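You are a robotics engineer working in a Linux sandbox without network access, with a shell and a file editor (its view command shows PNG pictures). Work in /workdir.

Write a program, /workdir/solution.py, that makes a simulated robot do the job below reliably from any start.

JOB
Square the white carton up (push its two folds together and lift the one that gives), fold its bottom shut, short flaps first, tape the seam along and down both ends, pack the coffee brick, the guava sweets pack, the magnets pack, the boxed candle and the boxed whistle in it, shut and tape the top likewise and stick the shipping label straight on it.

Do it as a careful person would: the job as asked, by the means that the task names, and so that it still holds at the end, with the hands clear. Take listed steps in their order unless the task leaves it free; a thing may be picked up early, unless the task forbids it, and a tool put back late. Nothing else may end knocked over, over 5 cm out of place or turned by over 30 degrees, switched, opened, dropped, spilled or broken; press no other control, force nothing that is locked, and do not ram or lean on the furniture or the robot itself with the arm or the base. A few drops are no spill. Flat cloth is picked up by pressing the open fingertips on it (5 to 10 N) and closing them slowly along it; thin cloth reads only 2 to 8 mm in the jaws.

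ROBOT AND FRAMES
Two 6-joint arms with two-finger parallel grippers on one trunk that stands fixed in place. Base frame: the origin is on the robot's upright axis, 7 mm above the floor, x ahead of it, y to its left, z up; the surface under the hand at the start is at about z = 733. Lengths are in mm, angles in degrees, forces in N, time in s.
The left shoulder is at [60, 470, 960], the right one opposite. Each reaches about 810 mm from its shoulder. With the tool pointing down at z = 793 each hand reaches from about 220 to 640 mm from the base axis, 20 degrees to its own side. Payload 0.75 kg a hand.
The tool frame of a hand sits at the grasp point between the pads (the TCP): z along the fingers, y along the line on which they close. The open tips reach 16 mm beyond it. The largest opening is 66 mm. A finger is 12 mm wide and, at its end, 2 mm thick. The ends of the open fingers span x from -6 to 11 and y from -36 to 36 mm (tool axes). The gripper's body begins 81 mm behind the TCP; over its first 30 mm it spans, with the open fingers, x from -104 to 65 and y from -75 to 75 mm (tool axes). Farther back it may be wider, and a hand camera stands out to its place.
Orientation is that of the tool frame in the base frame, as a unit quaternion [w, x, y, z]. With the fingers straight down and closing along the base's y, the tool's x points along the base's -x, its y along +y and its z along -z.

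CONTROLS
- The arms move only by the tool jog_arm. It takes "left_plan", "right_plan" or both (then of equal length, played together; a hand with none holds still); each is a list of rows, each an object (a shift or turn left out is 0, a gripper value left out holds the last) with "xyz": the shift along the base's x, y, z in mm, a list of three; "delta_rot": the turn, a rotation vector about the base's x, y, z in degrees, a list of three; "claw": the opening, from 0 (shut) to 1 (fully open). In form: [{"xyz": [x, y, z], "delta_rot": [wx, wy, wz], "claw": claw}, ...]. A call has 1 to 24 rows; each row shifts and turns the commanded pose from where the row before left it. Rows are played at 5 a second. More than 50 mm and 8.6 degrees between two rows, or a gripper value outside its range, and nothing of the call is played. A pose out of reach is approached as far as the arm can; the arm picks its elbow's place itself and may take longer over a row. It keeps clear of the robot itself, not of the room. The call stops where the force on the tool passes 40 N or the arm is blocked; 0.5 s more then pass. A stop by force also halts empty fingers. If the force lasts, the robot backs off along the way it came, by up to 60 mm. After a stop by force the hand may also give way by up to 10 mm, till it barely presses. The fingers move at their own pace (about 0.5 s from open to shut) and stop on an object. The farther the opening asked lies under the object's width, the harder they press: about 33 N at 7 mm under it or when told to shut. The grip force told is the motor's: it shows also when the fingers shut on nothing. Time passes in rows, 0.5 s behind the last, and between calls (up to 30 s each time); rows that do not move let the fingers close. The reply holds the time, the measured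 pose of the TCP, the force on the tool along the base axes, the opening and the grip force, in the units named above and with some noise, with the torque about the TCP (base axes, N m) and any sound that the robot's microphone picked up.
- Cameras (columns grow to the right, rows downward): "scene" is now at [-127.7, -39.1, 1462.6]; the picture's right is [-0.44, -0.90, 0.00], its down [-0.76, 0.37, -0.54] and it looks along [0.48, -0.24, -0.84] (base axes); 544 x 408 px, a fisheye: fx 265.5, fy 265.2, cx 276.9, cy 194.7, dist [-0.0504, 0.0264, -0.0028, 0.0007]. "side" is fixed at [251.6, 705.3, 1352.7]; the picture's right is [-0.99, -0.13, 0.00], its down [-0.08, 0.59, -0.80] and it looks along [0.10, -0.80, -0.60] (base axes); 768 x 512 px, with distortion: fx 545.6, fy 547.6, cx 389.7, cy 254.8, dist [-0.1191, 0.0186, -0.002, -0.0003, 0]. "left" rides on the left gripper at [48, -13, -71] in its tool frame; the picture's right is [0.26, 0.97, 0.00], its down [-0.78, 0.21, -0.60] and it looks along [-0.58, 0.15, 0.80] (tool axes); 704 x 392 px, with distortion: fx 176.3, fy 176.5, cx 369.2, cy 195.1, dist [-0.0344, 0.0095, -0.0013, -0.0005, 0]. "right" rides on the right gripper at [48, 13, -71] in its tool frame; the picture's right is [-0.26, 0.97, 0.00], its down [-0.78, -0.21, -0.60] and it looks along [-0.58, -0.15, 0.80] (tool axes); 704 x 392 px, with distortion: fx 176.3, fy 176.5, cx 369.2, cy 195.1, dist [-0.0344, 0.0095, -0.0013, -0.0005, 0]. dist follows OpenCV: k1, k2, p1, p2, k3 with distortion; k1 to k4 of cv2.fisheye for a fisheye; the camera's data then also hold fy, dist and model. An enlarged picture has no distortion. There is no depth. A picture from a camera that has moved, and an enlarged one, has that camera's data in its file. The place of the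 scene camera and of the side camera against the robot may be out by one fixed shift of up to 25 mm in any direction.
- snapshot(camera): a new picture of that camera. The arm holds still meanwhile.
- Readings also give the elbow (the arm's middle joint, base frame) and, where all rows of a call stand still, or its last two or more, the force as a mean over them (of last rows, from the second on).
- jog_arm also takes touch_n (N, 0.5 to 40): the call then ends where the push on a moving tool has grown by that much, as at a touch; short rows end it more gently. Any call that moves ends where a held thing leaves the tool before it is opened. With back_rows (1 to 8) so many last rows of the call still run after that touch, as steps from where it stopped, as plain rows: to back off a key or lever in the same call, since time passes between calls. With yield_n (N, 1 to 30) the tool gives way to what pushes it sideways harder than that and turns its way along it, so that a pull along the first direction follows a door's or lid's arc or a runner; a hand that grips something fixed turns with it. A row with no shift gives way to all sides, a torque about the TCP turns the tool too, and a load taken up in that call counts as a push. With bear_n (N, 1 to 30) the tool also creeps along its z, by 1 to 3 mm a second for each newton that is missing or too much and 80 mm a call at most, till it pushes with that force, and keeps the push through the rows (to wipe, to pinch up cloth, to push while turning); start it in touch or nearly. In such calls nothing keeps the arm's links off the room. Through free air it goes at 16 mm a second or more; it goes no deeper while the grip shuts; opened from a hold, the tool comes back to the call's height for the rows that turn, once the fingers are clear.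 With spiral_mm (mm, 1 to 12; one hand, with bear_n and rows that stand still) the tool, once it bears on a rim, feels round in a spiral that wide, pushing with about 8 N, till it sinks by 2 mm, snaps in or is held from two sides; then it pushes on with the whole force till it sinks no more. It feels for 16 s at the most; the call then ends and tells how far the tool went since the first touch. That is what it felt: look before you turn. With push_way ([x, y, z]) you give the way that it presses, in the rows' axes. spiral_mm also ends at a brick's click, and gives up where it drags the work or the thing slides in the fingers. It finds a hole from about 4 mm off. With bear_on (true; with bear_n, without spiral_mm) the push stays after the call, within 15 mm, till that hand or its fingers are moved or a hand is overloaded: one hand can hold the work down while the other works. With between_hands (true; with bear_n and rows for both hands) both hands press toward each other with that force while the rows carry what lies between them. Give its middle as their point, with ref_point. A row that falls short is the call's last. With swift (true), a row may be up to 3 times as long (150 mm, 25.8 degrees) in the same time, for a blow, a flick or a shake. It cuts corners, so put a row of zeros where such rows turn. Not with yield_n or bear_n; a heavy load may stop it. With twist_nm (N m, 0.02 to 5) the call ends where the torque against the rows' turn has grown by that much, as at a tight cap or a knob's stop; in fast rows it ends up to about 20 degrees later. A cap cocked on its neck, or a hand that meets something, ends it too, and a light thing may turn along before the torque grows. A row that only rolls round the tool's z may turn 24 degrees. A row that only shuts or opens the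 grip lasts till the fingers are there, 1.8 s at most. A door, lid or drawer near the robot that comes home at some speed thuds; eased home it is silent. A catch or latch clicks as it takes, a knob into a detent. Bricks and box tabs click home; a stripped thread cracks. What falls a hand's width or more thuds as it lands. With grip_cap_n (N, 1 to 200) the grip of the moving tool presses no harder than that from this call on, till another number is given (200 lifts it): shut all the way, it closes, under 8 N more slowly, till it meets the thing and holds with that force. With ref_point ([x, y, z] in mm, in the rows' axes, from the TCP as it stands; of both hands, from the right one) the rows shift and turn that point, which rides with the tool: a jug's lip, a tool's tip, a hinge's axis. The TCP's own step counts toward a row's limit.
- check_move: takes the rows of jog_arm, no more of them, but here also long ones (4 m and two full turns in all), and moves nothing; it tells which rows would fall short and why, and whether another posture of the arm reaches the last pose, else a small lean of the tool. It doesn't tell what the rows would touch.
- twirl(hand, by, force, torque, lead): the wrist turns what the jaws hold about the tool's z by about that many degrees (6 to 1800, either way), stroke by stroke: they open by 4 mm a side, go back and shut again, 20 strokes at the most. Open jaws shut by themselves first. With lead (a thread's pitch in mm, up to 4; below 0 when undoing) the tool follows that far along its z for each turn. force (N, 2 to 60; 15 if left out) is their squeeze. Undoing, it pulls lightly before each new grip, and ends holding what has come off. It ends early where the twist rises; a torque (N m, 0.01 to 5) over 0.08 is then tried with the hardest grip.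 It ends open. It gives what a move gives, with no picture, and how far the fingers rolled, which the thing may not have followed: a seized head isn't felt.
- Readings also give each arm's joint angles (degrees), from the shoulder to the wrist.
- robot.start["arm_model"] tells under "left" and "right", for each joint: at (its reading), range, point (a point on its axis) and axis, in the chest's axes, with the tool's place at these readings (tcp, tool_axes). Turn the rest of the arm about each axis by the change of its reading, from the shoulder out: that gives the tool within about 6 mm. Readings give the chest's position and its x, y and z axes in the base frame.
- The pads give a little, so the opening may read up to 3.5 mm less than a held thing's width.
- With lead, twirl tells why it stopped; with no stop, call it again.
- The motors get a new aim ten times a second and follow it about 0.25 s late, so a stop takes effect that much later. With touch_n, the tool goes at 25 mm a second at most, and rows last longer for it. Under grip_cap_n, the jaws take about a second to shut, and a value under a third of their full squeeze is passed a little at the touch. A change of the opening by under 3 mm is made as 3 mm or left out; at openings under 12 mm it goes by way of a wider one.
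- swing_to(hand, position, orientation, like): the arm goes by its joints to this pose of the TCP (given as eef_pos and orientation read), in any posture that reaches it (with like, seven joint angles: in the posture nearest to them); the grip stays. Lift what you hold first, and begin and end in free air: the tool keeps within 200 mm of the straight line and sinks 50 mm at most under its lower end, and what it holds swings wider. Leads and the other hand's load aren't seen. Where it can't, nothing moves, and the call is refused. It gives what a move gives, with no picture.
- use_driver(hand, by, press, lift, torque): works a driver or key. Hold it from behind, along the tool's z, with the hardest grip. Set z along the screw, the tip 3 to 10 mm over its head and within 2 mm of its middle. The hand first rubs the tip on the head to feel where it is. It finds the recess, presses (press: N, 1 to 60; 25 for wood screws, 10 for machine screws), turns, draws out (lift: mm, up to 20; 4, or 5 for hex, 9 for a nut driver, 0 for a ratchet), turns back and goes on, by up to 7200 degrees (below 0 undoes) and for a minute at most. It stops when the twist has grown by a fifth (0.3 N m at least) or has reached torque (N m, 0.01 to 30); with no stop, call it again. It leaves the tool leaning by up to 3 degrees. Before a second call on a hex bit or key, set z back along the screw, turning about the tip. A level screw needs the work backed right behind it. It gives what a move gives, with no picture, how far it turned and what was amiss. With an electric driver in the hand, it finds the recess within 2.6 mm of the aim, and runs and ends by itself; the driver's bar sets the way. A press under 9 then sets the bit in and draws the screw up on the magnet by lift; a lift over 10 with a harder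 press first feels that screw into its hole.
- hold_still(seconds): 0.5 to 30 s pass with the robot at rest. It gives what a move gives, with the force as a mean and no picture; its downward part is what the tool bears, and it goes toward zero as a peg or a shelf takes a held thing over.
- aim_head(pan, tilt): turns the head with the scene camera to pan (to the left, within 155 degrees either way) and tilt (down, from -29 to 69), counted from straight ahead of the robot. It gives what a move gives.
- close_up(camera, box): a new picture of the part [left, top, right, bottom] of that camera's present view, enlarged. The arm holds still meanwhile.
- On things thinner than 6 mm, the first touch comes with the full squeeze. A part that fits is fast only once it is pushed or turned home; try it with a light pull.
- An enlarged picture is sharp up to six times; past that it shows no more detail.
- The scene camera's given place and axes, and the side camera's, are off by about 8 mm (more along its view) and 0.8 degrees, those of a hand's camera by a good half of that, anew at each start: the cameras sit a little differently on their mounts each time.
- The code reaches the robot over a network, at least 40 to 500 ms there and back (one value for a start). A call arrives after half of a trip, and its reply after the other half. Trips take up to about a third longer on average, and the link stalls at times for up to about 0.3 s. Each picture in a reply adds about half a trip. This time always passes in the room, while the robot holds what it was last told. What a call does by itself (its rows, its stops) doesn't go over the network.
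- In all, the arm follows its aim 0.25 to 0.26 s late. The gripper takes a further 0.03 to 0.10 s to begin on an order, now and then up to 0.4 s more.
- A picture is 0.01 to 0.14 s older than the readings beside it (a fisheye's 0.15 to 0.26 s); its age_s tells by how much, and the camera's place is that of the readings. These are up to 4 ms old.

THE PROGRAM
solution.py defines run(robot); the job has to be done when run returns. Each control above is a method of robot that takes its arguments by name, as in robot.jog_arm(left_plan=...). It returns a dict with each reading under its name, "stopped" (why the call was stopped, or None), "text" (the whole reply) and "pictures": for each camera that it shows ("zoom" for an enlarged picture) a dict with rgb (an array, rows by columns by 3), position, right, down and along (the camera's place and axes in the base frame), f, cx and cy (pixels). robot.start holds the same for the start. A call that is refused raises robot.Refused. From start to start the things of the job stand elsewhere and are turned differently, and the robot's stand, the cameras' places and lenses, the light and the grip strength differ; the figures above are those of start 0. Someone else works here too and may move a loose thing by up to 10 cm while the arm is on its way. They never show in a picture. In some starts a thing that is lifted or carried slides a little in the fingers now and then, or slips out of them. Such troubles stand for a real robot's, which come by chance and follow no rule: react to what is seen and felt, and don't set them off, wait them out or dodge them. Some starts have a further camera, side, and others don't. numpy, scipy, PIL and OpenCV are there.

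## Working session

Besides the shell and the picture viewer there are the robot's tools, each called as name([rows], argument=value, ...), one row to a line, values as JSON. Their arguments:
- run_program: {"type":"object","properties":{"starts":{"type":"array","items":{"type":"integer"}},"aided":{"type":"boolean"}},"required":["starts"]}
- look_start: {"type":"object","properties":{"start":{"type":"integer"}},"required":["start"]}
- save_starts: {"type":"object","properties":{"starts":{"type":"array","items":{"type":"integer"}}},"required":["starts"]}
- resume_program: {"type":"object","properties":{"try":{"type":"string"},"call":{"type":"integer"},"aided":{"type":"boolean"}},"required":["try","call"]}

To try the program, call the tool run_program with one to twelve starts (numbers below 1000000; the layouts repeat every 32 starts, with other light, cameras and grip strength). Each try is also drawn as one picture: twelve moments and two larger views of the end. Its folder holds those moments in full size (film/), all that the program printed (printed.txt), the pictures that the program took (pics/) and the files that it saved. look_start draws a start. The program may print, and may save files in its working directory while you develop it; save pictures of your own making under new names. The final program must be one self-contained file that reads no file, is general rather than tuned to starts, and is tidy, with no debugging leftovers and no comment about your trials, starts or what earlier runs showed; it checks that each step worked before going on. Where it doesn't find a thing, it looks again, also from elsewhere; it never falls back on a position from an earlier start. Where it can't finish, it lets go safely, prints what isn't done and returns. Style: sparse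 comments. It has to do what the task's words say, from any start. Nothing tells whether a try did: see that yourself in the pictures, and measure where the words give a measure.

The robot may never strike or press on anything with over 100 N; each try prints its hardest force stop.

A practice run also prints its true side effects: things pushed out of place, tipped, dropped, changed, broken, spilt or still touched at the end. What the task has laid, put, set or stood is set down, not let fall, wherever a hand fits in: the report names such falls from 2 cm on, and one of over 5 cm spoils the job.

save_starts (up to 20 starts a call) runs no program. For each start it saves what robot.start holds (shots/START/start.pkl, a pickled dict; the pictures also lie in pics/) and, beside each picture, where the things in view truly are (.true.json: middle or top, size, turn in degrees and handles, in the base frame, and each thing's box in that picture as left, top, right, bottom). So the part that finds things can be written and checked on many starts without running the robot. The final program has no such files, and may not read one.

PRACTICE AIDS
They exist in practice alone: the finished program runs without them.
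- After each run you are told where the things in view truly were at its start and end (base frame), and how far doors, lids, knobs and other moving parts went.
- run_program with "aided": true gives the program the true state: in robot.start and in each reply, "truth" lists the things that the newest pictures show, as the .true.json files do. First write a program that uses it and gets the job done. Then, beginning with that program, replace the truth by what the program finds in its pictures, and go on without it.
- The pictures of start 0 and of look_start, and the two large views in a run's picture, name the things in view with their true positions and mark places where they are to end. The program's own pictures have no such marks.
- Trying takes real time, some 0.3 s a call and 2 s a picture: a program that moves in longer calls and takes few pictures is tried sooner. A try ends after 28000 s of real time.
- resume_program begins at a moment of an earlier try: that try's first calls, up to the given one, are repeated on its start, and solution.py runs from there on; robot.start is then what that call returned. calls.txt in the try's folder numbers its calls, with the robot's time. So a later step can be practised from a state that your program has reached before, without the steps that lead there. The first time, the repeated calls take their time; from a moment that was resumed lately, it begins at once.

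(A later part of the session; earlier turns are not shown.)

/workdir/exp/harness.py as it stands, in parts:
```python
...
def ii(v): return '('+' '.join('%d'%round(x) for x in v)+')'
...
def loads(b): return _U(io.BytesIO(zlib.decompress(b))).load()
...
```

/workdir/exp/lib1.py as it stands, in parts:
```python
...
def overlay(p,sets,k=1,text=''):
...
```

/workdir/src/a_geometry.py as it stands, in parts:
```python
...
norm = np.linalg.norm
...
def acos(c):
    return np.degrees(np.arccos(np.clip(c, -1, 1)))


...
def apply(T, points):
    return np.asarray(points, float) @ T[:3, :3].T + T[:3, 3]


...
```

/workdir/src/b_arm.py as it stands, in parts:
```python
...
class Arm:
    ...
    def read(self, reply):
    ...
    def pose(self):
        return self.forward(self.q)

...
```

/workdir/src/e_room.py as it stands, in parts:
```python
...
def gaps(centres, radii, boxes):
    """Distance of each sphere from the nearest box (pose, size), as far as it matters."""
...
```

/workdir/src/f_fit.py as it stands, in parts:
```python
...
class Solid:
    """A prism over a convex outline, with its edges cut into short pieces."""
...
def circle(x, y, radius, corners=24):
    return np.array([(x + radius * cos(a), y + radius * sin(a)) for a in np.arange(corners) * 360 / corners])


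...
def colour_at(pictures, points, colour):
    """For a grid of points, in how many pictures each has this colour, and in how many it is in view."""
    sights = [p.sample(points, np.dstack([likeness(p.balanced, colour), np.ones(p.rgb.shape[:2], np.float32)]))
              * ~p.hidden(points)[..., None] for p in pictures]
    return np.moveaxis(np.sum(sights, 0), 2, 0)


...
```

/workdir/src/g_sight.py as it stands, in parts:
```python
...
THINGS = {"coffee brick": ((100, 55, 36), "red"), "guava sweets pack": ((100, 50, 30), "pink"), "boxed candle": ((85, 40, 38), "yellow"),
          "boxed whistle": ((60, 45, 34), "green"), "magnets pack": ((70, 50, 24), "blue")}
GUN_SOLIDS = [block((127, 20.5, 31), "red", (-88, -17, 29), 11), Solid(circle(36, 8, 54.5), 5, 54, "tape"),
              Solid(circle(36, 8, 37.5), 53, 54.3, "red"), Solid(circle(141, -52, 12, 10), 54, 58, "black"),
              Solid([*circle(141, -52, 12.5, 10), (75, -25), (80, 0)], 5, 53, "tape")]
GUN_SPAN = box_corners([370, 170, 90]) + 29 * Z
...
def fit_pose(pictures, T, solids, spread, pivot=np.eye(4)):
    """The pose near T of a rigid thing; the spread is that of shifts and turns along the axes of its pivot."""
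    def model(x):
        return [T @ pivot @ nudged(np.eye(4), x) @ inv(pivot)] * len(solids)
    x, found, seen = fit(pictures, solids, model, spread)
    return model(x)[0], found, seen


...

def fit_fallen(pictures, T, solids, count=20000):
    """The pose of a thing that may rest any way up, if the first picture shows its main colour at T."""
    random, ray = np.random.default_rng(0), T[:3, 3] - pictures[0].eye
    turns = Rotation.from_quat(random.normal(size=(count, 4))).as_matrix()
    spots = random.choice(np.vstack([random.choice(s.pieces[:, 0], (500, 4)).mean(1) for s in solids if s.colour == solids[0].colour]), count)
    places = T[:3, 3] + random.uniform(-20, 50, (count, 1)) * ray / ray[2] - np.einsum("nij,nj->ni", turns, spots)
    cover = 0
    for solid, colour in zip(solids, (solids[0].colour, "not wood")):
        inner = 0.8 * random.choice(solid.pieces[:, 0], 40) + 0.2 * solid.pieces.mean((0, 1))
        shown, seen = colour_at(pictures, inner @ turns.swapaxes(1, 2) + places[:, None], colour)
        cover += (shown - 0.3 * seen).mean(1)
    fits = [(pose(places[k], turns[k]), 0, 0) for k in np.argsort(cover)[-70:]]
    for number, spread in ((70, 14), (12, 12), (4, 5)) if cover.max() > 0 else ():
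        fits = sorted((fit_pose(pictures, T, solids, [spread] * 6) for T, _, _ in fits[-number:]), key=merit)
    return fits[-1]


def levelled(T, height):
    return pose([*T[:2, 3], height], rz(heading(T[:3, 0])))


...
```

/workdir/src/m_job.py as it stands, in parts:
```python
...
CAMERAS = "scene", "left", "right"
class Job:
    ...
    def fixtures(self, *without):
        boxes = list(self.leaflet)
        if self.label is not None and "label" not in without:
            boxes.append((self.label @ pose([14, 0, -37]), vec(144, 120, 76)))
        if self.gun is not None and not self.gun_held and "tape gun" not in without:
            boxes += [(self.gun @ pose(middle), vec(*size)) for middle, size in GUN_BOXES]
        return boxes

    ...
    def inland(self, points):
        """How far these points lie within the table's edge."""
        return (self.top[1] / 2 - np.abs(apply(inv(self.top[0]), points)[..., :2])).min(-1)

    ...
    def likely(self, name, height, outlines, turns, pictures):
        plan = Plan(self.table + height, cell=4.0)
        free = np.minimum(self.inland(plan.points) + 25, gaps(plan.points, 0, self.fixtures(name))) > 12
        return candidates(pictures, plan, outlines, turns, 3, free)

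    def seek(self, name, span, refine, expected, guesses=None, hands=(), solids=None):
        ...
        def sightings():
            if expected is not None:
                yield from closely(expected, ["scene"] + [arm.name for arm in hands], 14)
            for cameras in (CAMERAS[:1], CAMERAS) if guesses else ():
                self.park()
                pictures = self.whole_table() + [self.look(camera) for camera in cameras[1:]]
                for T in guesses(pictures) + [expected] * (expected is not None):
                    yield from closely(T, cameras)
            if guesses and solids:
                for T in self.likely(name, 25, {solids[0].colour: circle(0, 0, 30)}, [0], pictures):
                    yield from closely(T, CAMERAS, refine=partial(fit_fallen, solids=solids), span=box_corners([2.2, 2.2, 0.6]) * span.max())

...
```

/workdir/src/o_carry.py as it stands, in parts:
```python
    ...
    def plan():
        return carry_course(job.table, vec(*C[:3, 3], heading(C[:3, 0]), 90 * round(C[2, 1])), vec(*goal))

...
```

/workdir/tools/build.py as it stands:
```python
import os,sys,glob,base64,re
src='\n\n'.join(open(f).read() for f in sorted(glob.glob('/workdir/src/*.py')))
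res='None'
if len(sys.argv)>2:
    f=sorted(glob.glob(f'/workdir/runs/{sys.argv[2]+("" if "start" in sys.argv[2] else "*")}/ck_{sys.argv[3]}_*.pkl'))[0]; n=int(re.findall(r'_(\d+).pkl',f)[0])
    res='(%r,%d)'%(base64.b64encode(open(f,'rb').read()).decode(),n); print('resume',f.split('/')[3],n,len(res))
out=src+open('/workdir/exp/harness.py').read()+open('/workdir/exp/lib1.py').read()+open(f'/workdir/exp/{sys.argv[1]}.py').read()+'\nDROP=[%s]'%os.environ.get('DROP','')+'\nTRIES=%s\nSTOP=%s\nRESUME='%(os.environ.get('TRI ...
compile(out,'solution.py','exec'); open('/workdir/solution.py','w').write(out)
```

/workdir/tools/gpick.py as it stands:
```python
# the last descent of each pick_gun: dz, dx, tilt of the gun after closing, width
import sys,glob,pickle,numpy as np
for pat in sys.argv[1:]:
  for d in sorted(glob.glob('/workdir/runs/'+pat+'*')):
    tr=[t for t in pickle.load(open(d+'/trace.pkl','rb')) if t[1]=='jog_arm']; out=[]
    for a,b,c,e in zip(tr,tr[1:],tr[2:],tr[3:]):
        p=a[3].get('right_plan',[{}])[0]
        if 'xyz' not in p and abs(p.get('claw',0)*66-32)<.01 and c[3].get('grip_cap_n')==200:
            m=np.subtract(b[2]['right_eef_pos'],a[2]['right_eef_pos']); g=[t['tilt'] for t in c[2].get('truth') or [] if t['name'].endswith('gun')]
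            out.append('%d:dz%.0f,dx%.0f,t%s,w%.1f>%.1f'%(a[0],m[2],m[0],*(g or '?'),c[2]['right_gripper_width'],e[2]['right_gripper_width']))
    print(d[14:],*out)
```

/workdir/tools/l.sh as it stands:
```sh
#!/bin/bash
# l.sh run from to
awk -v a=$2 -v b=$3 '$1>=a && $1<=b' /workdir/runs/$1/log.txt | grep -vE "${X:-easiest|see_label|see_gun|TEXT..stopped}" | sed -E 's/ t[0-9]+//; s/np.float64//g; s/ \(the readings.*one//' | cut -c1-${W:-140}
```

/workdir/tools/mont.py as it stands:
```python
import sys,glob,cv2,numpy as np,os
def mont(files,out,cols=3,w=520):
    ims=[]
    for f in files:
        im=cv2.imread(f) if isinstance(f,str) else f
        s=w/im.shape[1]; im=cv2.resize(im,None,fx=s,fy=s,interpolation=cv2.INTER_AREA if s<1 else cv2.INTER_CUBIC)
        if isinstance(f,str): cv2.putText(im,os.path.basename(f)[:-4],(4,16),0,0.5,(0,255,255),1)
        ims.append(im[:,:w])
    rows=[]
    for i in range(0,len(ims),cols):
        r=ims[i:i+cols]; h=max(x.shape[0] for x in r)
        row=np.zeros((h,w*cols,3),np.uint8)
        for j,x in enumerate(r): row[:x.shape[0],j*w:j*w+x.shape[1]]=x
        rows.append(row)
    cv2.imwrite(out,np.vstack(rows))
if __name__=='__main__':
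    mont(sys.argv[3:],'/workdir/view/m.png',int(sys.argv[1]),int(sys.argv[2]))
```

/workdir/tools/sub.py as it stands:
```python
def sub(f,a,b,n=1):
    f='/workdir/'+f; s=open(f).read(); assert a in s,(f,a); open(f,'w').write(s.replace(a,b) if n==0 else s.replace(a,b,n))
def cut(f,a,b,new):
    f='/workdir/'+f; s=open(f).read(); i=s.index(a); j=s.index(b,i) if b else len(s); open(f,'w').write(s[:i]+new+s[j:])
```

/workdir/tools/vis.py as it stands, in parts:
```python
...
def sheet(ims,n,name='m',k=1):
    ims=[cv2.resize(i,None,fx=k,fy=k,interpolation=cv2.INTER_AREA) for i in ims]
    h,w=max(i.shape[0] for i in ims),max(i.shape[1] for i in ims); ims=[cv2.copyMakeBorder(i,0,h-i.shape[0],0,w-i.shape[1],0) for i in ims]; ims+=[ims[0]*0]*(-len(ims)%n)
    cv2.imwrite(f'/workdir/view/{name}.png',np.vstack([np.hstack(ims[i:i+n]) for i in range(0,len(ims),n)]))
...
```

```bash
cd /workdir && grep -E "DROPPED| gun " runs/107_start83/log.txt | cut -c1-330; python3 - <<'E'
exec(open('/workdir/tools/sub.py').read())
f='src/g_sight.py'
cut(f,"def fit_fallen(","def levelled(",'''def fit_fallen(pictures, T, solids, table, count=20000):
    """The pose of a thing that may rest any way up, if the first picture shows its main colour at T.

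    The first of several solids may hang over the table's edge."""
    random, ray = np.random.default_rng(0), T[:3, 3] - pictures[0].eye
    feet = np.vstack([solid.pieces[:, 0] for solid in solids[1:] or solids])
    turns = Rotation.from_quat(random.normal(size=(count, 4))).as_matrix()
    spots = random.choice(np.vstack([random.choice(s.pieces[:, 0], (500, 4)).mean(1) for s in solids if s.colour == solids[0].colour]), count)
    places = T[:3, 3] - np.einsum("nij,nj->ni", turns, spots)
    places += np.outer(table + random.exponential(9, count) - places[:, 2] - (turns[:, 2] @ feet.T).min(1), ray / ray[2])
    cover = 0
    for solid, colour in zip(solids, (solids[0].colour, "not wood", "tape")):
        inner = 0.8 * random.choice(solid.pieces[:, 0], 40) + 0.2 * solid.pieces.mean((0, 1))
        shown, seen = colour_at(pictures, inner @ turns.swapaxes(1, 2) + places[:, None], colour)
        cover += (shown - 0.3 * seen).mean(1)
    fits = [(pose(places[k], turns[k]), 0, 0) for k in np.argsort(cover)[-70:]]
    for number, spread in ((70, 14), (12, 12), (4, 5)) if cover.max() > 0 else ():
        fits = [fit_pose(pictures, T, solids, [spread] * 6) for T, _, _ in fits[-number:]]
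        fits = sorted(((T, found * (apply(T, feet)[:, 2].min() > table - 12), seen) for T, found, seen in fits), key=merit)
    return fits[-1]


''')
sub(f,'''Solid(circle(36, 8, 54.5), 5, 54, "tape"),
              Solid(circle(36, 8, 37.5), 53, 54.3, "red"), Solid(circle(141, -52, 12, 10), 54, 58, "black"),
              Solid([*circle(141, -52, 12.5, 10), (75, -25), (80, 0)], 5, 53, "tape")]''','''Solid(circle(36, 8, 54.5), 5, 54, "tape"),
              Solid([*circle(141, -52, 12.5, 10), (75, -25), (80, 0)], 5, 53, "tape"),
              Solid(circle(36, 8, 37.5), 53, 54.3, "red"), Solid(circle(141, -52, 12, 10), 54, 58, "black")]''')
f='src/m_job.py'
sub(f,"refine=partial(fit_fallen, solids=solids), span","refine=fallen, span")
sub(f,"            if guesses and solids:\n","            if guesses and solids:\n                fallen = partial(fit_fallen, solids=solids, table=self.table)\n")
sub(f,"        free = np.minimum(self.inland(plan.points) + 25, gaps(plan.points, 0, self.fixtures(name))) > 12",
'''        alike = [box for other, box in self.things.items() if other != name and THINGS[other][1] in outlines]
        free = np.minimum(self.inland(plan.points) + 25, gaps(plan.points, 0, self.fixtures(name) + alike)) > 12''')
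E
cat > tools/fallen.py <<'E'
exec(open('/workdir/tools/vis.py').read())
class S: n=t=0
SPY=S(); ims=[]
for r in sys.argv[1:]:
    job,ps,t=loads(open(glob.glob(f'/workdir/runs/{r}*/fallen.pkl')[0],'rb').read()); SPY.T={'red tape gun':t}
    for p,c in zip(ps,['scene']*(len(ps)-5)+['left','right']+list(CAMERAS)): p.balanced=np.float32(p.rgb*job.body.balance[c])
    for T in job.likely('tape gun',25,{'red':circle(0,0,30)},[0],ps[:-3]):
        if norm(T[:3,3]-t['centre'])>200: print('far',ii(T[:3,3])); continue
        t0=time.time(); G,f,s=fit_fallen(ps[-3:],T,GUN_SOLIDS,job.table); print(r,ii(T[:3,3]),'%.0f/%.0f'%(f,s),ii(apply(G,29*Z)-t['centre']),ii(apply(G,[-93,-17,29])-t['handles'][0]),'tilt %.0f'%acos(G[2,2]),t['tilt'],'%.0fs'%(time.time()-t0))
        ims+=[overlay(p,[(GUN_SOLIDS,[G]*5)]) for p in ps[-3::2]]
sheet(ims[:4],2)
E
python3 tools/fallen.py 107 105
```

```text
205 t409 DROPPED 14 0.00 (445 -384 1061) sight
218 t430 gun {'name': 'red tape gun', 'centre': [442.6, -550.6, 787.0], 'size': [307.0, 125.0, 58.0], 'yaw': 97.2, 'tilt': 90, 'foot_top_z': [651.0, 927.0], 'handles': [[454.0, -636.5, 749.0]]}
107 (444 -610 771) 254/280 (1 -2 -2) (0 -2 -1) tilt 90 90 70s
107 (428 -526 771) 248/280 (0 -1 -1) (0 -2 0) tilt 90 90 67s
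far (484 598 771)
105 (404 122 771) 232/286 (1 -1 -2) (-1 1 -2) tilt 0 0 63s
105 (556 118 771) 230/285 (1 -1 -2) (-1 1 -1) tilt 0 0 64s
105 (516 122 771) 229/285 (1 -1 -2) (-1 1 -2) tilt 0 0 66s
```

```bash
cd /workdir && sed -i 's/table, count=20000/table, count=10000/' src/g_sight.py && python3 tools/fallen.py 107 && DROP=14 TRIES=3 python3 tools/build.py e4 093_start83 fold1
```

```text
107 (444 -610 771) 251/280 (1 -2 -2) (0 -2 -1) tilt 90 90 36s
107 (428 -526 771) 249/279 (1 -2 -2) (0 -2 -1) tilt 90 90 36s
far (484 598 771)
resume 093_start83 148 29628
```

resume_program(try="093_start83", call=148, aided=true)

```text
start 83: the program ran to its end; ended at 659 s after 189 calls; force stops 1, the hardest at 42 N; side effects: order gun is still touched; picture: runs/108_start83/film.png
truly, at the start (base frame, mm): white carton middle [434.0, 76.0, 750.0], turned -78.0 degrees; coffee brick middle [260.0, 247.0, 766.0], turned -95.0 degrees; white carton inside top [390.0, 67.0, 837.0], turned -78.0 degrees; guava sweets pack middle [376.0, 397.0, 763.0], turned 126.0 degrees; magnets pack middle [559.0, 414.0, 760.0], turned 133.0 degrees; boxed candle middle [474.0, 308.0, 767.0], turned 11.0 degrees; boxed whistle middle [365.0, 279.0, 765.0], turned -151.0 degrees; shipping label middle [674.0, -162.0, 823.0], turned -71.0 degrees; white carton back bottom flap middle [378.0, -110.0, 760.0], turned to 0.0 degrees (shut 90.0, open 0.0); white carton front bottom flap middle [342.0, 56.0, 750.0], turned to 0.0 degrees (shut 90.0, open 0.0); white carton left bottom flap middle [338.0, 91.0, 757.0], turned to 0.0 degrees (shut 90.0, open 0.0); white carton back wall middle [470.0, -90.0, 760.0], turned to 178.0 degrees (shut 90.0, open 0.0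); white carton left wall middle [426.0, 110.0, 757.0], turned to 2.0 degrees (shut 90.0, open 0.0); white carton back top flap middle [561.0, -70.0, 760.0], turned to 0.0 degrees (shut 90.0, open 0.0); white carton front top flap middle [525.0, 96.0, 750.0], turned to 0.0 degrees (shut 90.0, open 0.0); white carton left top flap middle [514.0, 129.0, 757.0], turned to 0.0 degrees (shut 90.0, open 0.0)
truly, at the end (base frame, mm): white carton middle [174.0, -73.0, 879.0], turned -90.0 degrees; coffee brick middle [260.0, 247.0, 766.0], turned -95.0 degrees; guava sweets pack middle [376.0, 397.0, 763.0], turned 126.0 degrees; magnets pack middle [559.0, 414.0, 760.0], turned 133.0 degrees; boxed candle middle [474.0, 316.0, 767.0], turned 11.0 degrees; boxed whistle middle [365.0, 279.0, 765.0], turned -151.0 degrees; shipping label middle [674.0, -162.0, 823.0], turned -71.0 degrees; red tape gun middle [449.0, -351.0, 781.0], turned 20.0 degrees; white carton right top flap middle [264.0, -195.0, 792.0], turned to 0.3 degrees (shut 90.0, open 0.0); white carton right wall middle [261.0, -195.0, 882.0], turned to 89.2 degrees (shut 90.0, open 0.0); white carton right bottom flap middle [260.0, -152.0, 930.0], turned to 87.7 degrees (shut 90.0, open 0.0); white carton back top flap middle [350.0, -74.0, 791.0], turned to 0.9 degrees (shut 90.0, open 0.0); white carton back wall middle [348.0, -75.0, 885.0], turned to 90.8 degrees (shut 90.0, open 0.0); white carton back bottom flap middle [314.0, -75.0, 964.0], turned to 46.6 degrees (shut 90.0, open 0.0); label feeder middle [698.0, -153.0, 786.0], turned -71.0 degrees; white carton front bottom flap middle [202.0, -73.0, 962.0], turned to 44.8 degrees (shut 90.0, open 0.0)
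truly, parts that move: white carton back bottom flap turns from 90 (shut) to 0 (open) degrees: 0 at the start, 0 to 47.4 on the way, 46.6 at the end; white carton front bottom flap turns from 90 (shut) to 0 (open) degrees: 0 at the start, 0 to 45.9 on the way, 44.8 at the end; white carton left bottom flap turns from 90 (shut) to 0 (open) degrees: 0 at the start, 0 to 88.8 on the way, 87.6 at the end; white carton back wall turns from 90 (shut) to 0 (open) degrees: 178 at the start, 90.8 to 178 on the way, 90.8 at the end; white carton left wall turns from 90 (shut) to 0 (open) degrees: 2 at the start, 2 to 87.7 on the way, 87.7 at the end; white carton back top flap turns from 90 (shut) to 0 (open) degrees: 0 at the start, 0 to 1.5 on the way, 0.9 at the end; white carton front top flap turns from 90 (shut) to 0 (open) degrees: 0 at the start, -0.2 to 0 on the way, -0.2 at the end; white carton left top flap turns from 90 (shut) to 0 (open) degrees: 0 at the start, 0 to 0 on the way, 0 at the end
Failed('a move was stopped in row 3 (right hand): the force on the tool passed i
```

```bash
cd /workdir && X="easiest|see_label|see_thing|TEXT..stopped|aim" W=190 tools/l.sh 108_start83 148 450 | sed -E 's/ W88.*//' | head -50; python3 tools/gpick.py 107 108
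```

```text
149 see_gun 71/85 ?
150 see_gun 71/85 ?
153 see_gun 125/142 (0 -1 -0; 1.1)
173 see_held_gun 66/71 roller err (1 0 4) slid (1 6 4 1 -8 -2) 21.80
181 see_held_gun 66/74 roller err (0 -1 3) slid (-2 5 0 1 0 -1) 21.80
185 deep 11.20 (1 -2 4)
192 TEXT ['heard: thud']
192 DROPPED 14 0.00 (438 -401 1223) fly
192 TROUBLE a move was dropped tape_seam:2625>lay_tape:2150>fly:1318>travel:825>_dropping:2906
198 see_carton 105/110 at (315 -147 107) err (0 -1 0 0) skew 3 (89 44 89 48)
202 see_carton 106/111 at (315 -147 107) err (0 -1 0 0) skew 3 (89 44 89 48)
228 see_gun 0/66! 18/132! 0/124! 1/17! 0/68! 0/13! 0/82! 0/228! 0/155! 132/190 (1 -3 -4; -0.6)
234 see_gun 78/115 (1 -3 -3; -0.6)
234 plan gun right (-60, 180, 0, 0, 0) (-68 -251 54 -80 -160 -8) (0 0 68 -84 -31 0)
237 see_gun 96/145 (-0 -0 0; -0.6)
254 see_gun 0/70! 37/52 (21 -11 -20; -22.0)
259 see_gun 43/123! FAILED
259 TROUBLE the tape gun is not to be seen tape_seam:2620>pick_gun:2036>see_gun:1408
263 see_carton 97/107 at (301 -135 103) err (1 -1 0 0) skew 3 (89 44 89 48)
267 see_carton 95/105 at (300 -136 103) err (1 -1 0 0) skew 3 (89 44 88 48)
293 see_gun 43/81 40/79! 19/133! 37/111! 40/76 68/180! 0/9! 0/82! 60/160! 144/158 (1 -0 -1; 0.0)
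299 see_gun 68/80 (4 -3 -5; -1.1)
299 plan gun right (-85, 90, 0, 0, 0) (-16 -2 43 -51 -70 22) (0 0 33 -28 -10 0)
302 see_gun 102/115 (0 -0 0; 0.2)
322 see_gun 2/82! 36/37 (-0 -2 -0; 0.9)
322 plan gun right (-85, 0, 0, 180, 0) (-71 46 0 0 0 56) (0 0 1 0 0 0)
325 see_gun 109/118 (-1 -1 1; 0.6)
337 TEXT ['stopped in row 3 (right hand): the force on the tool passed its limit at 42 N']
337 TROUBLE a move was stopped in row 3 (right hand): the force on the tool passed its limit at 42 N tape_seam:2620>pick_gun:2033>ready_gun:2024>right_gun:2014>line:385>_dropping:2907>move:3
337 GAVE UP Failed('a move was stopped in row 3 (right hand): the force on the tool passed its limit at 42 N (the readings are from after the stop); the commanded main:2911>attempt:2700>atte
337 END real 510
107_start83
108_start83 160:dz-6,dx1,t7,w22.1>21.8
```

```bash
cd /workdir && cat > tools/g2.py <<'E'
# g2.py run from to: right hand, gun and carton per moving call
import pickle,sys
r,lo,hi=sys.argv[1],int(sys.argv[2]),int(sys.argv[3])
for n,k,d,kw in pickle.load(open(f'/workdir/runs/{r}/trace.pkl','rb')):
    if lo<=n<=hi and 'left_eef_pos' in d and max([len(kw.get(a+'_plan',[])) for a in('left','right')])!=2:
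        print(n,*['%s%d %d,%d,%d w%.0f'%(a[0],len(kw[a+'_plan']),*d[a+'_eef_pos'],d[a+'_gripper_width']) for a in('left','right') if a+'_plan' in kw],*['%s %d,%d,%d y%d t%d'%(t['name'][-3:],*t['centre'],t['yaw'],t['tilt']) for t in d.get('truth') or [] if t['name'].endswith(tuple(sys.argv[4:] or ('gun','carton')))],(d.get('stopped') or '')[8:18])
E
python3 tools/g2.py 108_start83 235 254; python3 tools/g2.py 108_start83 300 338; python3 tools/mont.py 3 520 runs/108_start83/film/{09,10,11}*
```

```text
235 r15 374,-669,836 w56 ton 230,-168,885 y-73 t90 gun 373,-598,775 y107 t174 
238 r5 375,-665,803 w56 ton 230,-168,885 y-73 t90 gun 373,-598,775 y107 t174 
239 r7 375,-662,768 w56 ton 230,-168,885 y-73 t90 gun 373,-598,775 y107 t174 
240 r3 376,-662,767 w22 ton 230,-168,885 y-73 t90 gun 373,-598,775 y107 t174 
241 r19 361,-612,936 w22 ton 230,-168,885 y-73 t90 gun 361,-551,907 y104 t150 
242 r24 423,-334,1005 w22 ton 230,-168,885 y-73 t90 gun 455,-274,978 y58 t90 
244 r24 386,-348,853 w22 ton 218,-155,885 y-78 t90 gun 417,-290,829 y58 t89 
245 r3 383,-349,840 w22 ton 215,-153,884 y-78 t90 gun 414,-291,817 y57 t89 
246 r9 384,-350,840 w46 ton 215,-152,885 y-79 t90 gun 410,-297,809 y59 t90 
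247 r4 406,-416,843 w46 ton 211,-150,882 y-79 t89 gun 412,-304,810 y69 t90 
249 r24 295,-485,1106 w66 ton 213,-150,885 y-78 t90 gun 395,-341,797 y67 t90 
300 r21 361,-445,840 w56 ton 213,-150,885 y-78 t90 gun 395,-341,797 y67 t90 
303 r5 362,-433,814 w56 ton 213,-150,885 y-78 t90 gun 395,-341,797 y67 t90 
308 r7 367,-422,787 w56 ton 213,-150,885 y-78 t90 gun 395,-341,797 y67 t90 
309 r3 368,-422,787 w34 ton 209,-148,882 y-78 t89 gun 396,-341,798 y68 t90 
310 r19 386,-378,957 w34 ton 208,-149,880 y-78 t88 gun 402,-329,877 y71 t87 
311 r13 416,-369,992 w34 ton 192,-86,880 y-87 t88 gun 406,-287,937 y88 t32 
312 r24 373,-378,844 w35 ton 174,-73,879 y-90 t88 gun 371,-291,806 y80 t26 
313 r3 374,-380,838 w36 ton 174,-73,879 y-90 t88 gun 371,-291,803 y80 t23 
314 r9 367,-381,823 w46 ton 174,-72,879 y-90 t88 gun 368,-289,796 y77 t18 
315 r4 388,-438,860 w46 ton 174,-72,879 y-90 t88 gun 372,-305,777 y75 t0 
317 r24 348,-462,1016 w66 ton 174,-72,879 y-90 t88 gun 372,-305,777 y75 t0 
318 r9 297,-486,1109 w66 ton 174,-72,879 y-90 t88 gun 372,-305,777 y75 t0 
323 r15 367,-386,842 w56 ton 174,-72,879 y-90 t88 gun 372,-305,777 y75 t0 
326 r5 365,-388,811 w56 ton 174,-72,879 y-90 t88 gun 372,-305,777 y75 t0 
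331 r7 371,-387,780 w56 ton 174,-72,879 y-90 t88 gun 372,-305,777 y75 t0 
332 r3 371,-387,780 w22 ton 174,-72,879 y-90 t88 gun 373,-305,777 y76 t0 
333 r19 383,-338,949 w22 ton 174,-73,879 y-90 t88 gun 384,-277,878 y74 t39 
334 r24 470,-324,1177 w22 ton 174,-73,879 y-90 t88 gun 512,-284,1096 y33 t50 
335 r15 423,-376,955 w22 ton 174,-73,879 y-90 t88 gun 465,-345,875 y19 t48 
336 r24 379,-395,794 w22 ton 174,-73,879 y-90 t88 gun 451,-350,778 y19 t1 
337 r3 378,-396,789 w22 ton 174,-73,879 y-90 t88 gun 449,-351,781 y20 t6 in row 3 (
```

View /workdir/view/m.png

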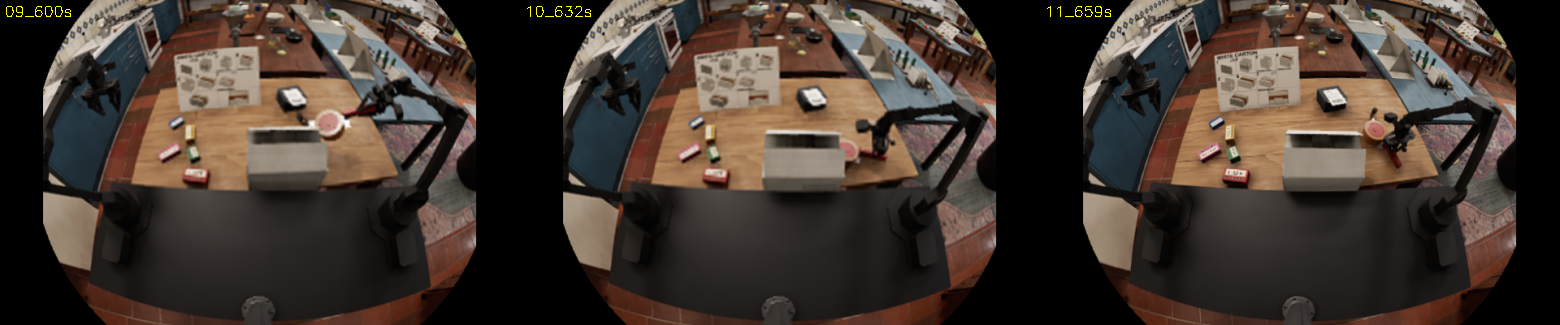

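```bash
cd /workdir && wc -l src/*.py && cat src/r_tape.py
```

```text
   129 src/a_geometry.py
   286 src/b_arm.py
    82 src/c_camera.py
   156 src/d_calib.py
   214 src/e_room.py
   166 src/f_fit.py
   168 src/g_sight.py
    49 src/l_places.py
   233 src/m_job.py
   108 src/n_square.py
   187 src/o_carry.py
   114 src/p_flaps.py
   321 src/r_tape.py
   243 src/s_pack.py
    95 src/t_label.py
   138 src/u_main.py
  2689 total
# ---------------------------------------------------------------- taping

GUN_BOXES = [((-88, -17, 24), (128, 24, 48)), ((66, 0, 29), (176, 128, 58))]
GUN_SPHERES = np.array([(x, -17, 29, 20) for x in range(-140, -20, 22)]
                       + [(36 + 28 * cos(a), 8 + 28 * sin(a), 29, 33) for a in range(0, 360, 60)]
                       + [(141, -52, 15, 16), (141, -52, 43, 16), (110, -40, 29, 32)])
ROLLER = vec(141, -52, 29)
ROLLER_RADIUS = 12.0
DEEP_WIDTH = 19.5  # the fingers are hollow behind their pads


def handle_grip(x, z, slant=0):
    """The tool in the gun's frame (x to the roller, z up from its side plate)."""
    return pose([x, -17, z], ry(-slant) @ rx(180)) @ pose([-3.5, 0, -6.6])


TIP_GRIP, SAGGED_GRIP, DEEP_GRIP = handle_grip(-46, 17), handle_grip(-50, 16, 47), handle_grip(-65, -28)
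END_GRIP = fingertip([-120, -17, 36], np.eye(3))


def gun_spheres(*grips):
    return np.vstack([Arm.held] + [np.c_[apply(inv(grip), GUN_SPHERES[:, :3]), GUN_SPHERES[:, 3]] for grip in grips])


def hold_gun(arm, *grips):
    arm.held = gun_spheres(*grips)
    arm.load = (4, apply(inv(grips[0]), [20, -5, 25])) if grips else None


def way_to_handle(job, grip, height):
    """Joints high over a grip, and the poses from there down: ahead of the platform, as the gun needs it, and straight."""
    edge = apply(job.platform[0], job.platform[1] / 2)
    ahead = max(0, edge[0] + 135 - grip[0, 3])

    def way(lean):
        stations = (1.7, ahead, height), (1.2, ahead, 60), (1, ahead, 0), (1, 0, 0), (1.2, 0, 60)
        return [shifted(grip @ pose(R=rx(lean * k)), vec(x, 0, z)) for k, x, z in stations]

    (lean,), q = easiest(job.body.right, way, [(12, -12, 18, -18)], [], 50, enough=4)
    return q, *way(lean)


def gun_distance(job, T):
    return norm(offset(T, job.gun_home) * [1, 1, 1, 2, 2, 2]) + 10 * acos(T[2, 2])


def gun_rests(job):
    """Free places for the tape gun that are nearer to how it lay at first than it is now, the nearest first."""
    corners, boxes = np.vstack([solid.pieces[:, 0] for solid in GUN_SOLIDS]), job.room("tape gun")[1:]
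    spots = [job.gun_home[:2, 3], job.gun[:2, 3], *itertools.product(range(360, 600, 70), range(-500, 100, 90))]
    turns = [job.gun_home[:3, :3] @ rz(turn) @ rx(roll) for turn in range(0, 360, 45) for roll in (0, 30, -30, 90, -90)]
    rests = [pose([*spot, job.table + 5 - (corners @ R[2]).min()], R) for spot in spots for R in turns]
    for T in sorted(rests, key=partial(gun_distance, job)):
        centres = apply(T, GUN_SPHERES[:, :3])
        free = min(gaps(centres, GUN_SPHERES[:, 3], boxes).min(), job.inland(centres[6:]).min()) > 0
        if (free or T is rests[0]) and gun_distance(job, T) < 0.8 * gun_distance(job, job.gun):
            yield T


def right_gun(job):
    """Takes a fallen tape gun by whichever faces of its handle a hand gets at, and lays it down in a better way."""
    body, boxes = job.body, job.room("tape gun")

    def grip(x, roll, slant, turn, lean=0):
        return pose([x, -17, 29], rx(roll + lean) @ ry(slant) @ rz(turn) @ rx(180)) @ pose([-3.5, 0, 0])

    def way(gun, *hold):
        T = gun @ grip(*hold)
        return [backed(T, 70), T, shifted(T, gun[:3, 0] * [50, 50, 0] + 170 * Z)]

    def plans():
        choices = (-60, -85), range(0, 360, 90), (0, -25, 25, -50, 50), (0, 180), (0, -15, 15)
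        roll_box = job.gun @ pose(GUN_BOXES[1][0]), vec(*GUN_BOXES[1][1])
        lifts = sorted(((np.abs(hold) @ [0.05, 0, 0.1, 0, 0.2] - min(score, 6), arm, hold, q) for arm in body.arms
                        for score, hold, q in ranked(arm, partial(way, job.gun), choices, boxes + [roll_box], 56) if score > -3), key=lambda lift: lift[0])
        for rest in gun_rests(job):
            for _, arm, hold, q in lifts[:40]:
                if any(score > -3 and q[4] * there[4] > 0 for score, _, there in ranked(arm, partial(way, rest, *hold[:4]), [], boxes, 44)):
                    yield rest, arm, hold, q
        raise Failed("no hand gets at the fallen tape gun")

    rest, arm, hold, q = next(plans())
    log("plan gun", arm.name, hold, ii(offset(job.gun_home, job.gun)), ii(offset(job.gun_home, rest)))
    job.park(body.other(arm))
    job.fly((arm, q, 56))
    before, at, over = way(job.see_gun(arm), *hold)
    body.line(arm, before, backed(at, 35), step=15)
    body.settle(arm)
    body.line(arm, at, step=6, learn=False)
    body.grip(arm, 0, grip_cap_n=200)
    if not 15 < arm.width < 40:
        raise Failed("the tape gun's handle is not in the fingers")
    T, job.gun = grip(*hold[:4]), None
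    arm.held = gun_spheres(T, T @ pose(R=ry(-47 * cos(hold[1] + hold[3]))))
    body.line(arm, over, step=10, learn=False)
    before, at, over = way(rest, *hold[:4])
    job.fly((arm, [over, at, before], None))
    body.line(arm, at, step=7, learn=False)
    body.play(Stroke(arm, [arm.aim] * 8, np.linspace(arm.width - 4, 46, 8)), learn=False)
    arm.held, job.gun = Arm.held, rest
    body.line(arm, before)


def ready_gun(job, within):
    for _ in range(5):
        if gun_distance(job, job.see_gun(anywhere=True)) < within:
            return
        right_gun(job)
    raise Failed("the tape gun does not lie where it was")


def pick_gun(job):
    body, right = job.body, job.body.right
    left_at = job.gun
    if left_at is not None and gun_distance(job, left_at) < 35:  # it belongs where someone else may have put it since
        job.gun_home = job.see_gun(anywhere=True) @ inv(left_at) @ job.gun_home
    ready_gun(job, 70)
    right.bends = (-1,)
    job.fly((right, way_to_handle(job, job.gun @ TIP_GRIP, 230)[0], 50))
    _, high, low, clear, grip, over = way_to_handle(job, job.see_gun(right) @ TIP_GRIP, 230)
    body.line(right, over)
    body.line(right, shifted(grip, 12 * Z), step=12)
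    body.settle(right)
    body.grip(right, 32)
    body.line(right, grip, step=5)
    body.settle(right, within=6, tries=2)
    body.grip(right, 0, grip_cap_n=200)
    if not 17 < right.width < 36:
        raise Failed("the tape gun's handle is not in the fingers")
    hold_gun(right, SAGGED_GRIP)
    body.line(right, clear, low, high, step=12)


def pass_gun(job):
    """The fingertips alone let the gun twist, so the left hand holds it while the right takes it deeper."""
    body, (left, right) = job.body, job.body.arms
    gun = pose([290, job.carton[1, 3] + 275, 1110], pointing(97, 0)) @ inv(DEEP_GRIP)
    job.fly((left, [backed(gun @ END_GRIP, 110), gun @ END_GRIP], OPENING), (right, [gun @ TIP_GRIP @ pose(R=ry(-11))], None))
    body.grip(right, 0, grip_cap_n=13)
    body.grip(right, 0, grip_cap_n=200)
    hold_gun(right, TIP_GRIP)
    body.line(right, gun @ TIP_GRIP)
    body.settle(left, right)
    gun = right.pose @ inv(job.see_held_gun(right, TIP_GRIP, (0, 20, 40)))
    body.line(left, backed(gun @ END_GRIP, 45), gun @ END_GRIP, step=15)
    body.settle(left)
    body.grip(left, 0, grip_cap_n=200)
    if not 17 < left.width < 28:
        raise Failed("the left hand did not get the tape gun")
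    hold_gun(left, END_GRIP)
    hold_gun(right)
    body.play(Stroke(left, [left.aim] * 3), Stroke(right, [right.aim] * 3, 55))


def take_gun_deep(job):
    body, (left, right) = job.body, job.body.arms
    for further in (0, 2, 4):
        gun = left.pose @ inv(job.see_held_gun(left, END_GRIP))
        way = [gun @ handle_grip(-73 - further, z) for z in (90, 10, -28)]  # past a post on the gun's side plate
        if norm(offset(right.pose, way[1])) > 60:
            job.fly((right, way, 50))
        body.line(right, *way[1:], step=8, width=42)
        body.settle(right, within=2.5, tries=2)
        body.grip(right, 28)
        body.line(right, gun @ DEEP_GRIP, step=5, learn=False)
        body.grip(right, 0, grip_cap_n=200)
        log("deep", right.width, ii(right.force))
        if 9 < right.width < 14 + further:
            break
        body.grip(right, 42)
    else:
        raise Failed("the right hand did not get the tape gun back")
    hold_gun(left)
    hold_gun(right, DEEP_GRIP)
    body.play(Stroke(left, [left.aim] * 3, OPENING), Stroke(right, [right.aim] * 3))
    body.line(left, backed(left.target, 80))


def press_seam(job, farthest):
    """The open left hand comes down astride the seam, and slides the carton till the right hand reaches the farthest pose."""
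    body, left = job.body, job.body.left

    def at(z):
        between_edges = FLAP / 2 * (sin(job.upper[3]) - sin(job.upper[1]))
        return job.lid @ fingertip([60, between_edges * (z > 0), z], pointing(180, 58))

    job.fly((left, [at(95), at(0)], OPENING))
    job.see_carton()
    body.line(left, at(80))
    body.settle(left)
    body.line(left, at(25), step=8, learn=False)
    body.line(left, at(0), step=6, push=pushing(-12 * Z))
    job.upper = np.full(4, 89.0 + sealed(job.upper))
    away = (job.places["work"] - place_of(job.carton)) * [1, 1, 0]
    away *= norm(away) > 25
    for _ in range(4):
        lack = norm(apply(job.lid @ farthest, -HAND * Z) + away - body.right.shoulder) + 7 - REACH
        away -= (lack > 0) * (lack + 4) * job.lid[:3, 0]
        if norm(away) < 3:
            break
        start = left.pose
        body.line(left, shifted(left.target, away), step=6, push=pushing(4 * unit(away) - 12 * Z))
        job.carton, away = shifted(job.carton, (left.pose - start)[:3, 3]), 0 * away
    job.see_carton(left, by=fit_flaps)
    if job.upper.min() < 75:
        raise Failed("a flap stands open beside the hand")


def lay_tape(job):
    body, (left, right) = job.body, job.body.arms
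    lid, grip, wall = moved_to(job.lid, job.places["work"]), DEEP_GRIP, HALF_LENGTH + BOARD / 2 + ROLLER_RADIUS

    def at(x, z, lean):
        return lid @ pose([x, 0, z], ry(lean) @ axes(Y, -X)) @ pose(-ROLLER) @ grip

    def roll(*places, push=None, step=4):
        push = push and pushing(lid[:3, :3] @ vec(push[0], 0, push[1]), apply(inv(grip), ROLLER))
        heard = body.line(right, *[at(*place) for place in places], step=step, push=push, learn=False)
        trace_gun(job, grip)
        return heard

    def corner(head, pitch, turn, z=0):
        return job.lid @ fingertip([100, -62, z], pointing(head, pitch, turn))

    def sight():
        """Under a load the handle rocks about its length, so that turn is not made up for."""
        body.settle(right, tries=3)
        with suppress(Failed):
            seen = job.see_held_gun(right, grip)
            return pose(ROLLER, rx(1 - offset(DEEP_GRIP, seen)[3])) @ pose(-ROLLER) @ seen
        return grip

    course = [(-wall - 50, 90, -15), (-wall - 15, -55, -20), (-wall, 25, 0), (100, 12, 10), (wall + 12, 22, 40), (wall + 6, -12, 50)]
    job.fly((right, [at(*place) for place in course], None))
    press_seam(job, inv(lid) @ at(*course[-1]))
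    lid = job.lid
    if right.track(through([right.target] + [at(*place) for place in course])) is None:
        raise Failed("the tape gun does not reach along the seam")
    roll((-wall - 35, 40, -20), (-wall - 25, -55, -20), step=15)
    for force in (7, 9, 12):
        grip = sight()
        roll((-wall - 2, -55, -20))
        if "rip" in roll(*[(-wall + 8, -55, -20)] * 4, (-wall + 8, -22, -20), push=(force, 0)):
            break
        roll((-wall - 25, -22, -20), (-wall - 25, -55, -20), step=8)
    else:
        raise Failed("the tape does not stick to the carton")
    roll((-wall + 8, -8, -20), push=(force, 0))
    roll((-wall - 4, 0, -20), (-wall - 2, 28, -10), (-106, 26, 5), step=6)
    grip = sight()
    roll((-106, 12, 5), step=3)
    roll((-106, 12, 5), (-106, 12, 5), (-35, 12, 5), push=(0, -7), step=5)
    body.line(left, shifted(left.target, lid[:3, :3] @ vec(40, 0, 50)))
    sweep = right.track(through([right.target] + [at(*place) for place in course[3:]], 40, 14))
    choice, q = easiest(left, lambda *c: [corner(*c, 30), corner(*c)], [(100, 115, 130, 145), (20, 35), (-40, 0)],
                        job.room("carton"), 0, [arm_spheres(right, q, 20) for q in sweep],
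                        carton_boxes(job.carton, job.upper, job.lower))
    job.fly((left, q, 0))
    body.line(left, corner(*choice), step=6, learn=False)
    body.play(stroke(left, [corner(*choice)] * 2, push=pushing(-12 * Z)))
    roll((100, 12, 10), (120, 12, 20), push=(0, -7), step=7)
    lid = lid @ pose(-5 * Y)  # on this wall the gun twists toward the robot
    roll((120, 22, 20), *course[4:], step=6)
    heard, x = "", wall
    while heard.count("rip") < 2 and "snap" not in heard and x > wall - 20:  # no harder than it takes, or the gun twists off the seam
        rips = heard.count("rip")
        heard += roll((x, -12, 50), (x, -18 - 24 * rips, 50), push=(-4, 0), step=3)
        x -= 3 if heard.count("rip") == rips else 2
    for lean, force in (50, 3), (38, 4), (28, 5), (28, 9), (18, 9):
        if "snap" not in heard:
            heard += roll((x, -42, lean), push=(-force, 0))
    roll((wall + 25, -42, 30), (wall + 25, 70, 10), step=10)
    body.line(left, corner(*choice, 40))


def return_gun(job):
    body, right = job.body, job.body.right
    if body.left.load:
        take_gun_deep(job)
    if not right.load:
        return
    grip = job.gun_home @ DEEP_GRIP
    q, high, low, clear, down, over = way_to_handle(job, shifted(grip, (job.table + TIP + 4 - grip[2, 3]) * Z), 200)
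    hold_gun(right, DEEP_GRIP, handle_grip(-65, -28, 25) if right.width < DEEP_WIDTH else SAGGED_GRIP)
    job.fly((right, q, None))
    body.line(right, low, shifted(clear, 20 * Z), step=9)
    hold_gun(right)
    job.gun = job.gun_home
    body.line(right, clear, down, step=4, learn=False)
    body.play(Stroke(right, [right.aim] * 16, np.repeat([13, 16, 19, 22, 25, 28, 36, 44], 2)), learn=False)
    body.line(right, over, high)
    right.bends = Arm.bends
    job.see_gun(anywhere=True)


def face_ends(job):
    def facing(arm, roll, aside):
        return [job.lid @ pose(HALF_LENGTH * arm.side * X, rz(aside)) @ pose([108 * arm.side, 0, 80], pointing(90 + 90 * arm.side, 50, roll))]

    choices = (0, 90, 180, -90), (0, 25, -25)
    job.fly(*[(a, easiest(a, partial(facing, a), choices, job.room(), OPENING)[1], OPENING) for a in job.body.arms])


def seam_is_taped(job):
    """Even where it glares, tape is browner than the board beside it."""
    job.see_carton()
    pictures = [job.look(camera, "tape", apply(job.lid, box_corners([290, 130, 120]))) for camera in CAMERAS]
    stretches = [((x, 0, 1), (x + 38, 0, 1)) for x in range(-114, 114, 38)]
    stretches += [((x, 0, z), (x, 0, z - 18)) for x in (-HALF_LENGTH - 4, HALF_LENGTH + 4) for z in (-12, -32)]

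    def contrast(picture, stretch):
        points = apply(job.lid, np.linspace(*stretch, 6)[:, None] + np.outer([-10, 10, -44, 44], rz(-job.skew) @ Y))
        red, _, blue = np.float32(picture.sample(points)).T
        brown = np.median((red - blue) / (red + blue + 20), 1)
        return (brown[:2].mean() - brown[2:].mean()) * (picture.hidden(points).mean() < 0.3)

    trace_tape(job, pictures, [[contrast(picture, stretch) for stretch in stretches] for picture in pictures])
    covered = [max(contrast(picture, stretch) for picture in pictures) > 0.06 for stretch in stretches]
    if all(covered[:6]):
        job.upper = np.full(4, 90.0)
    return all(covered)
```

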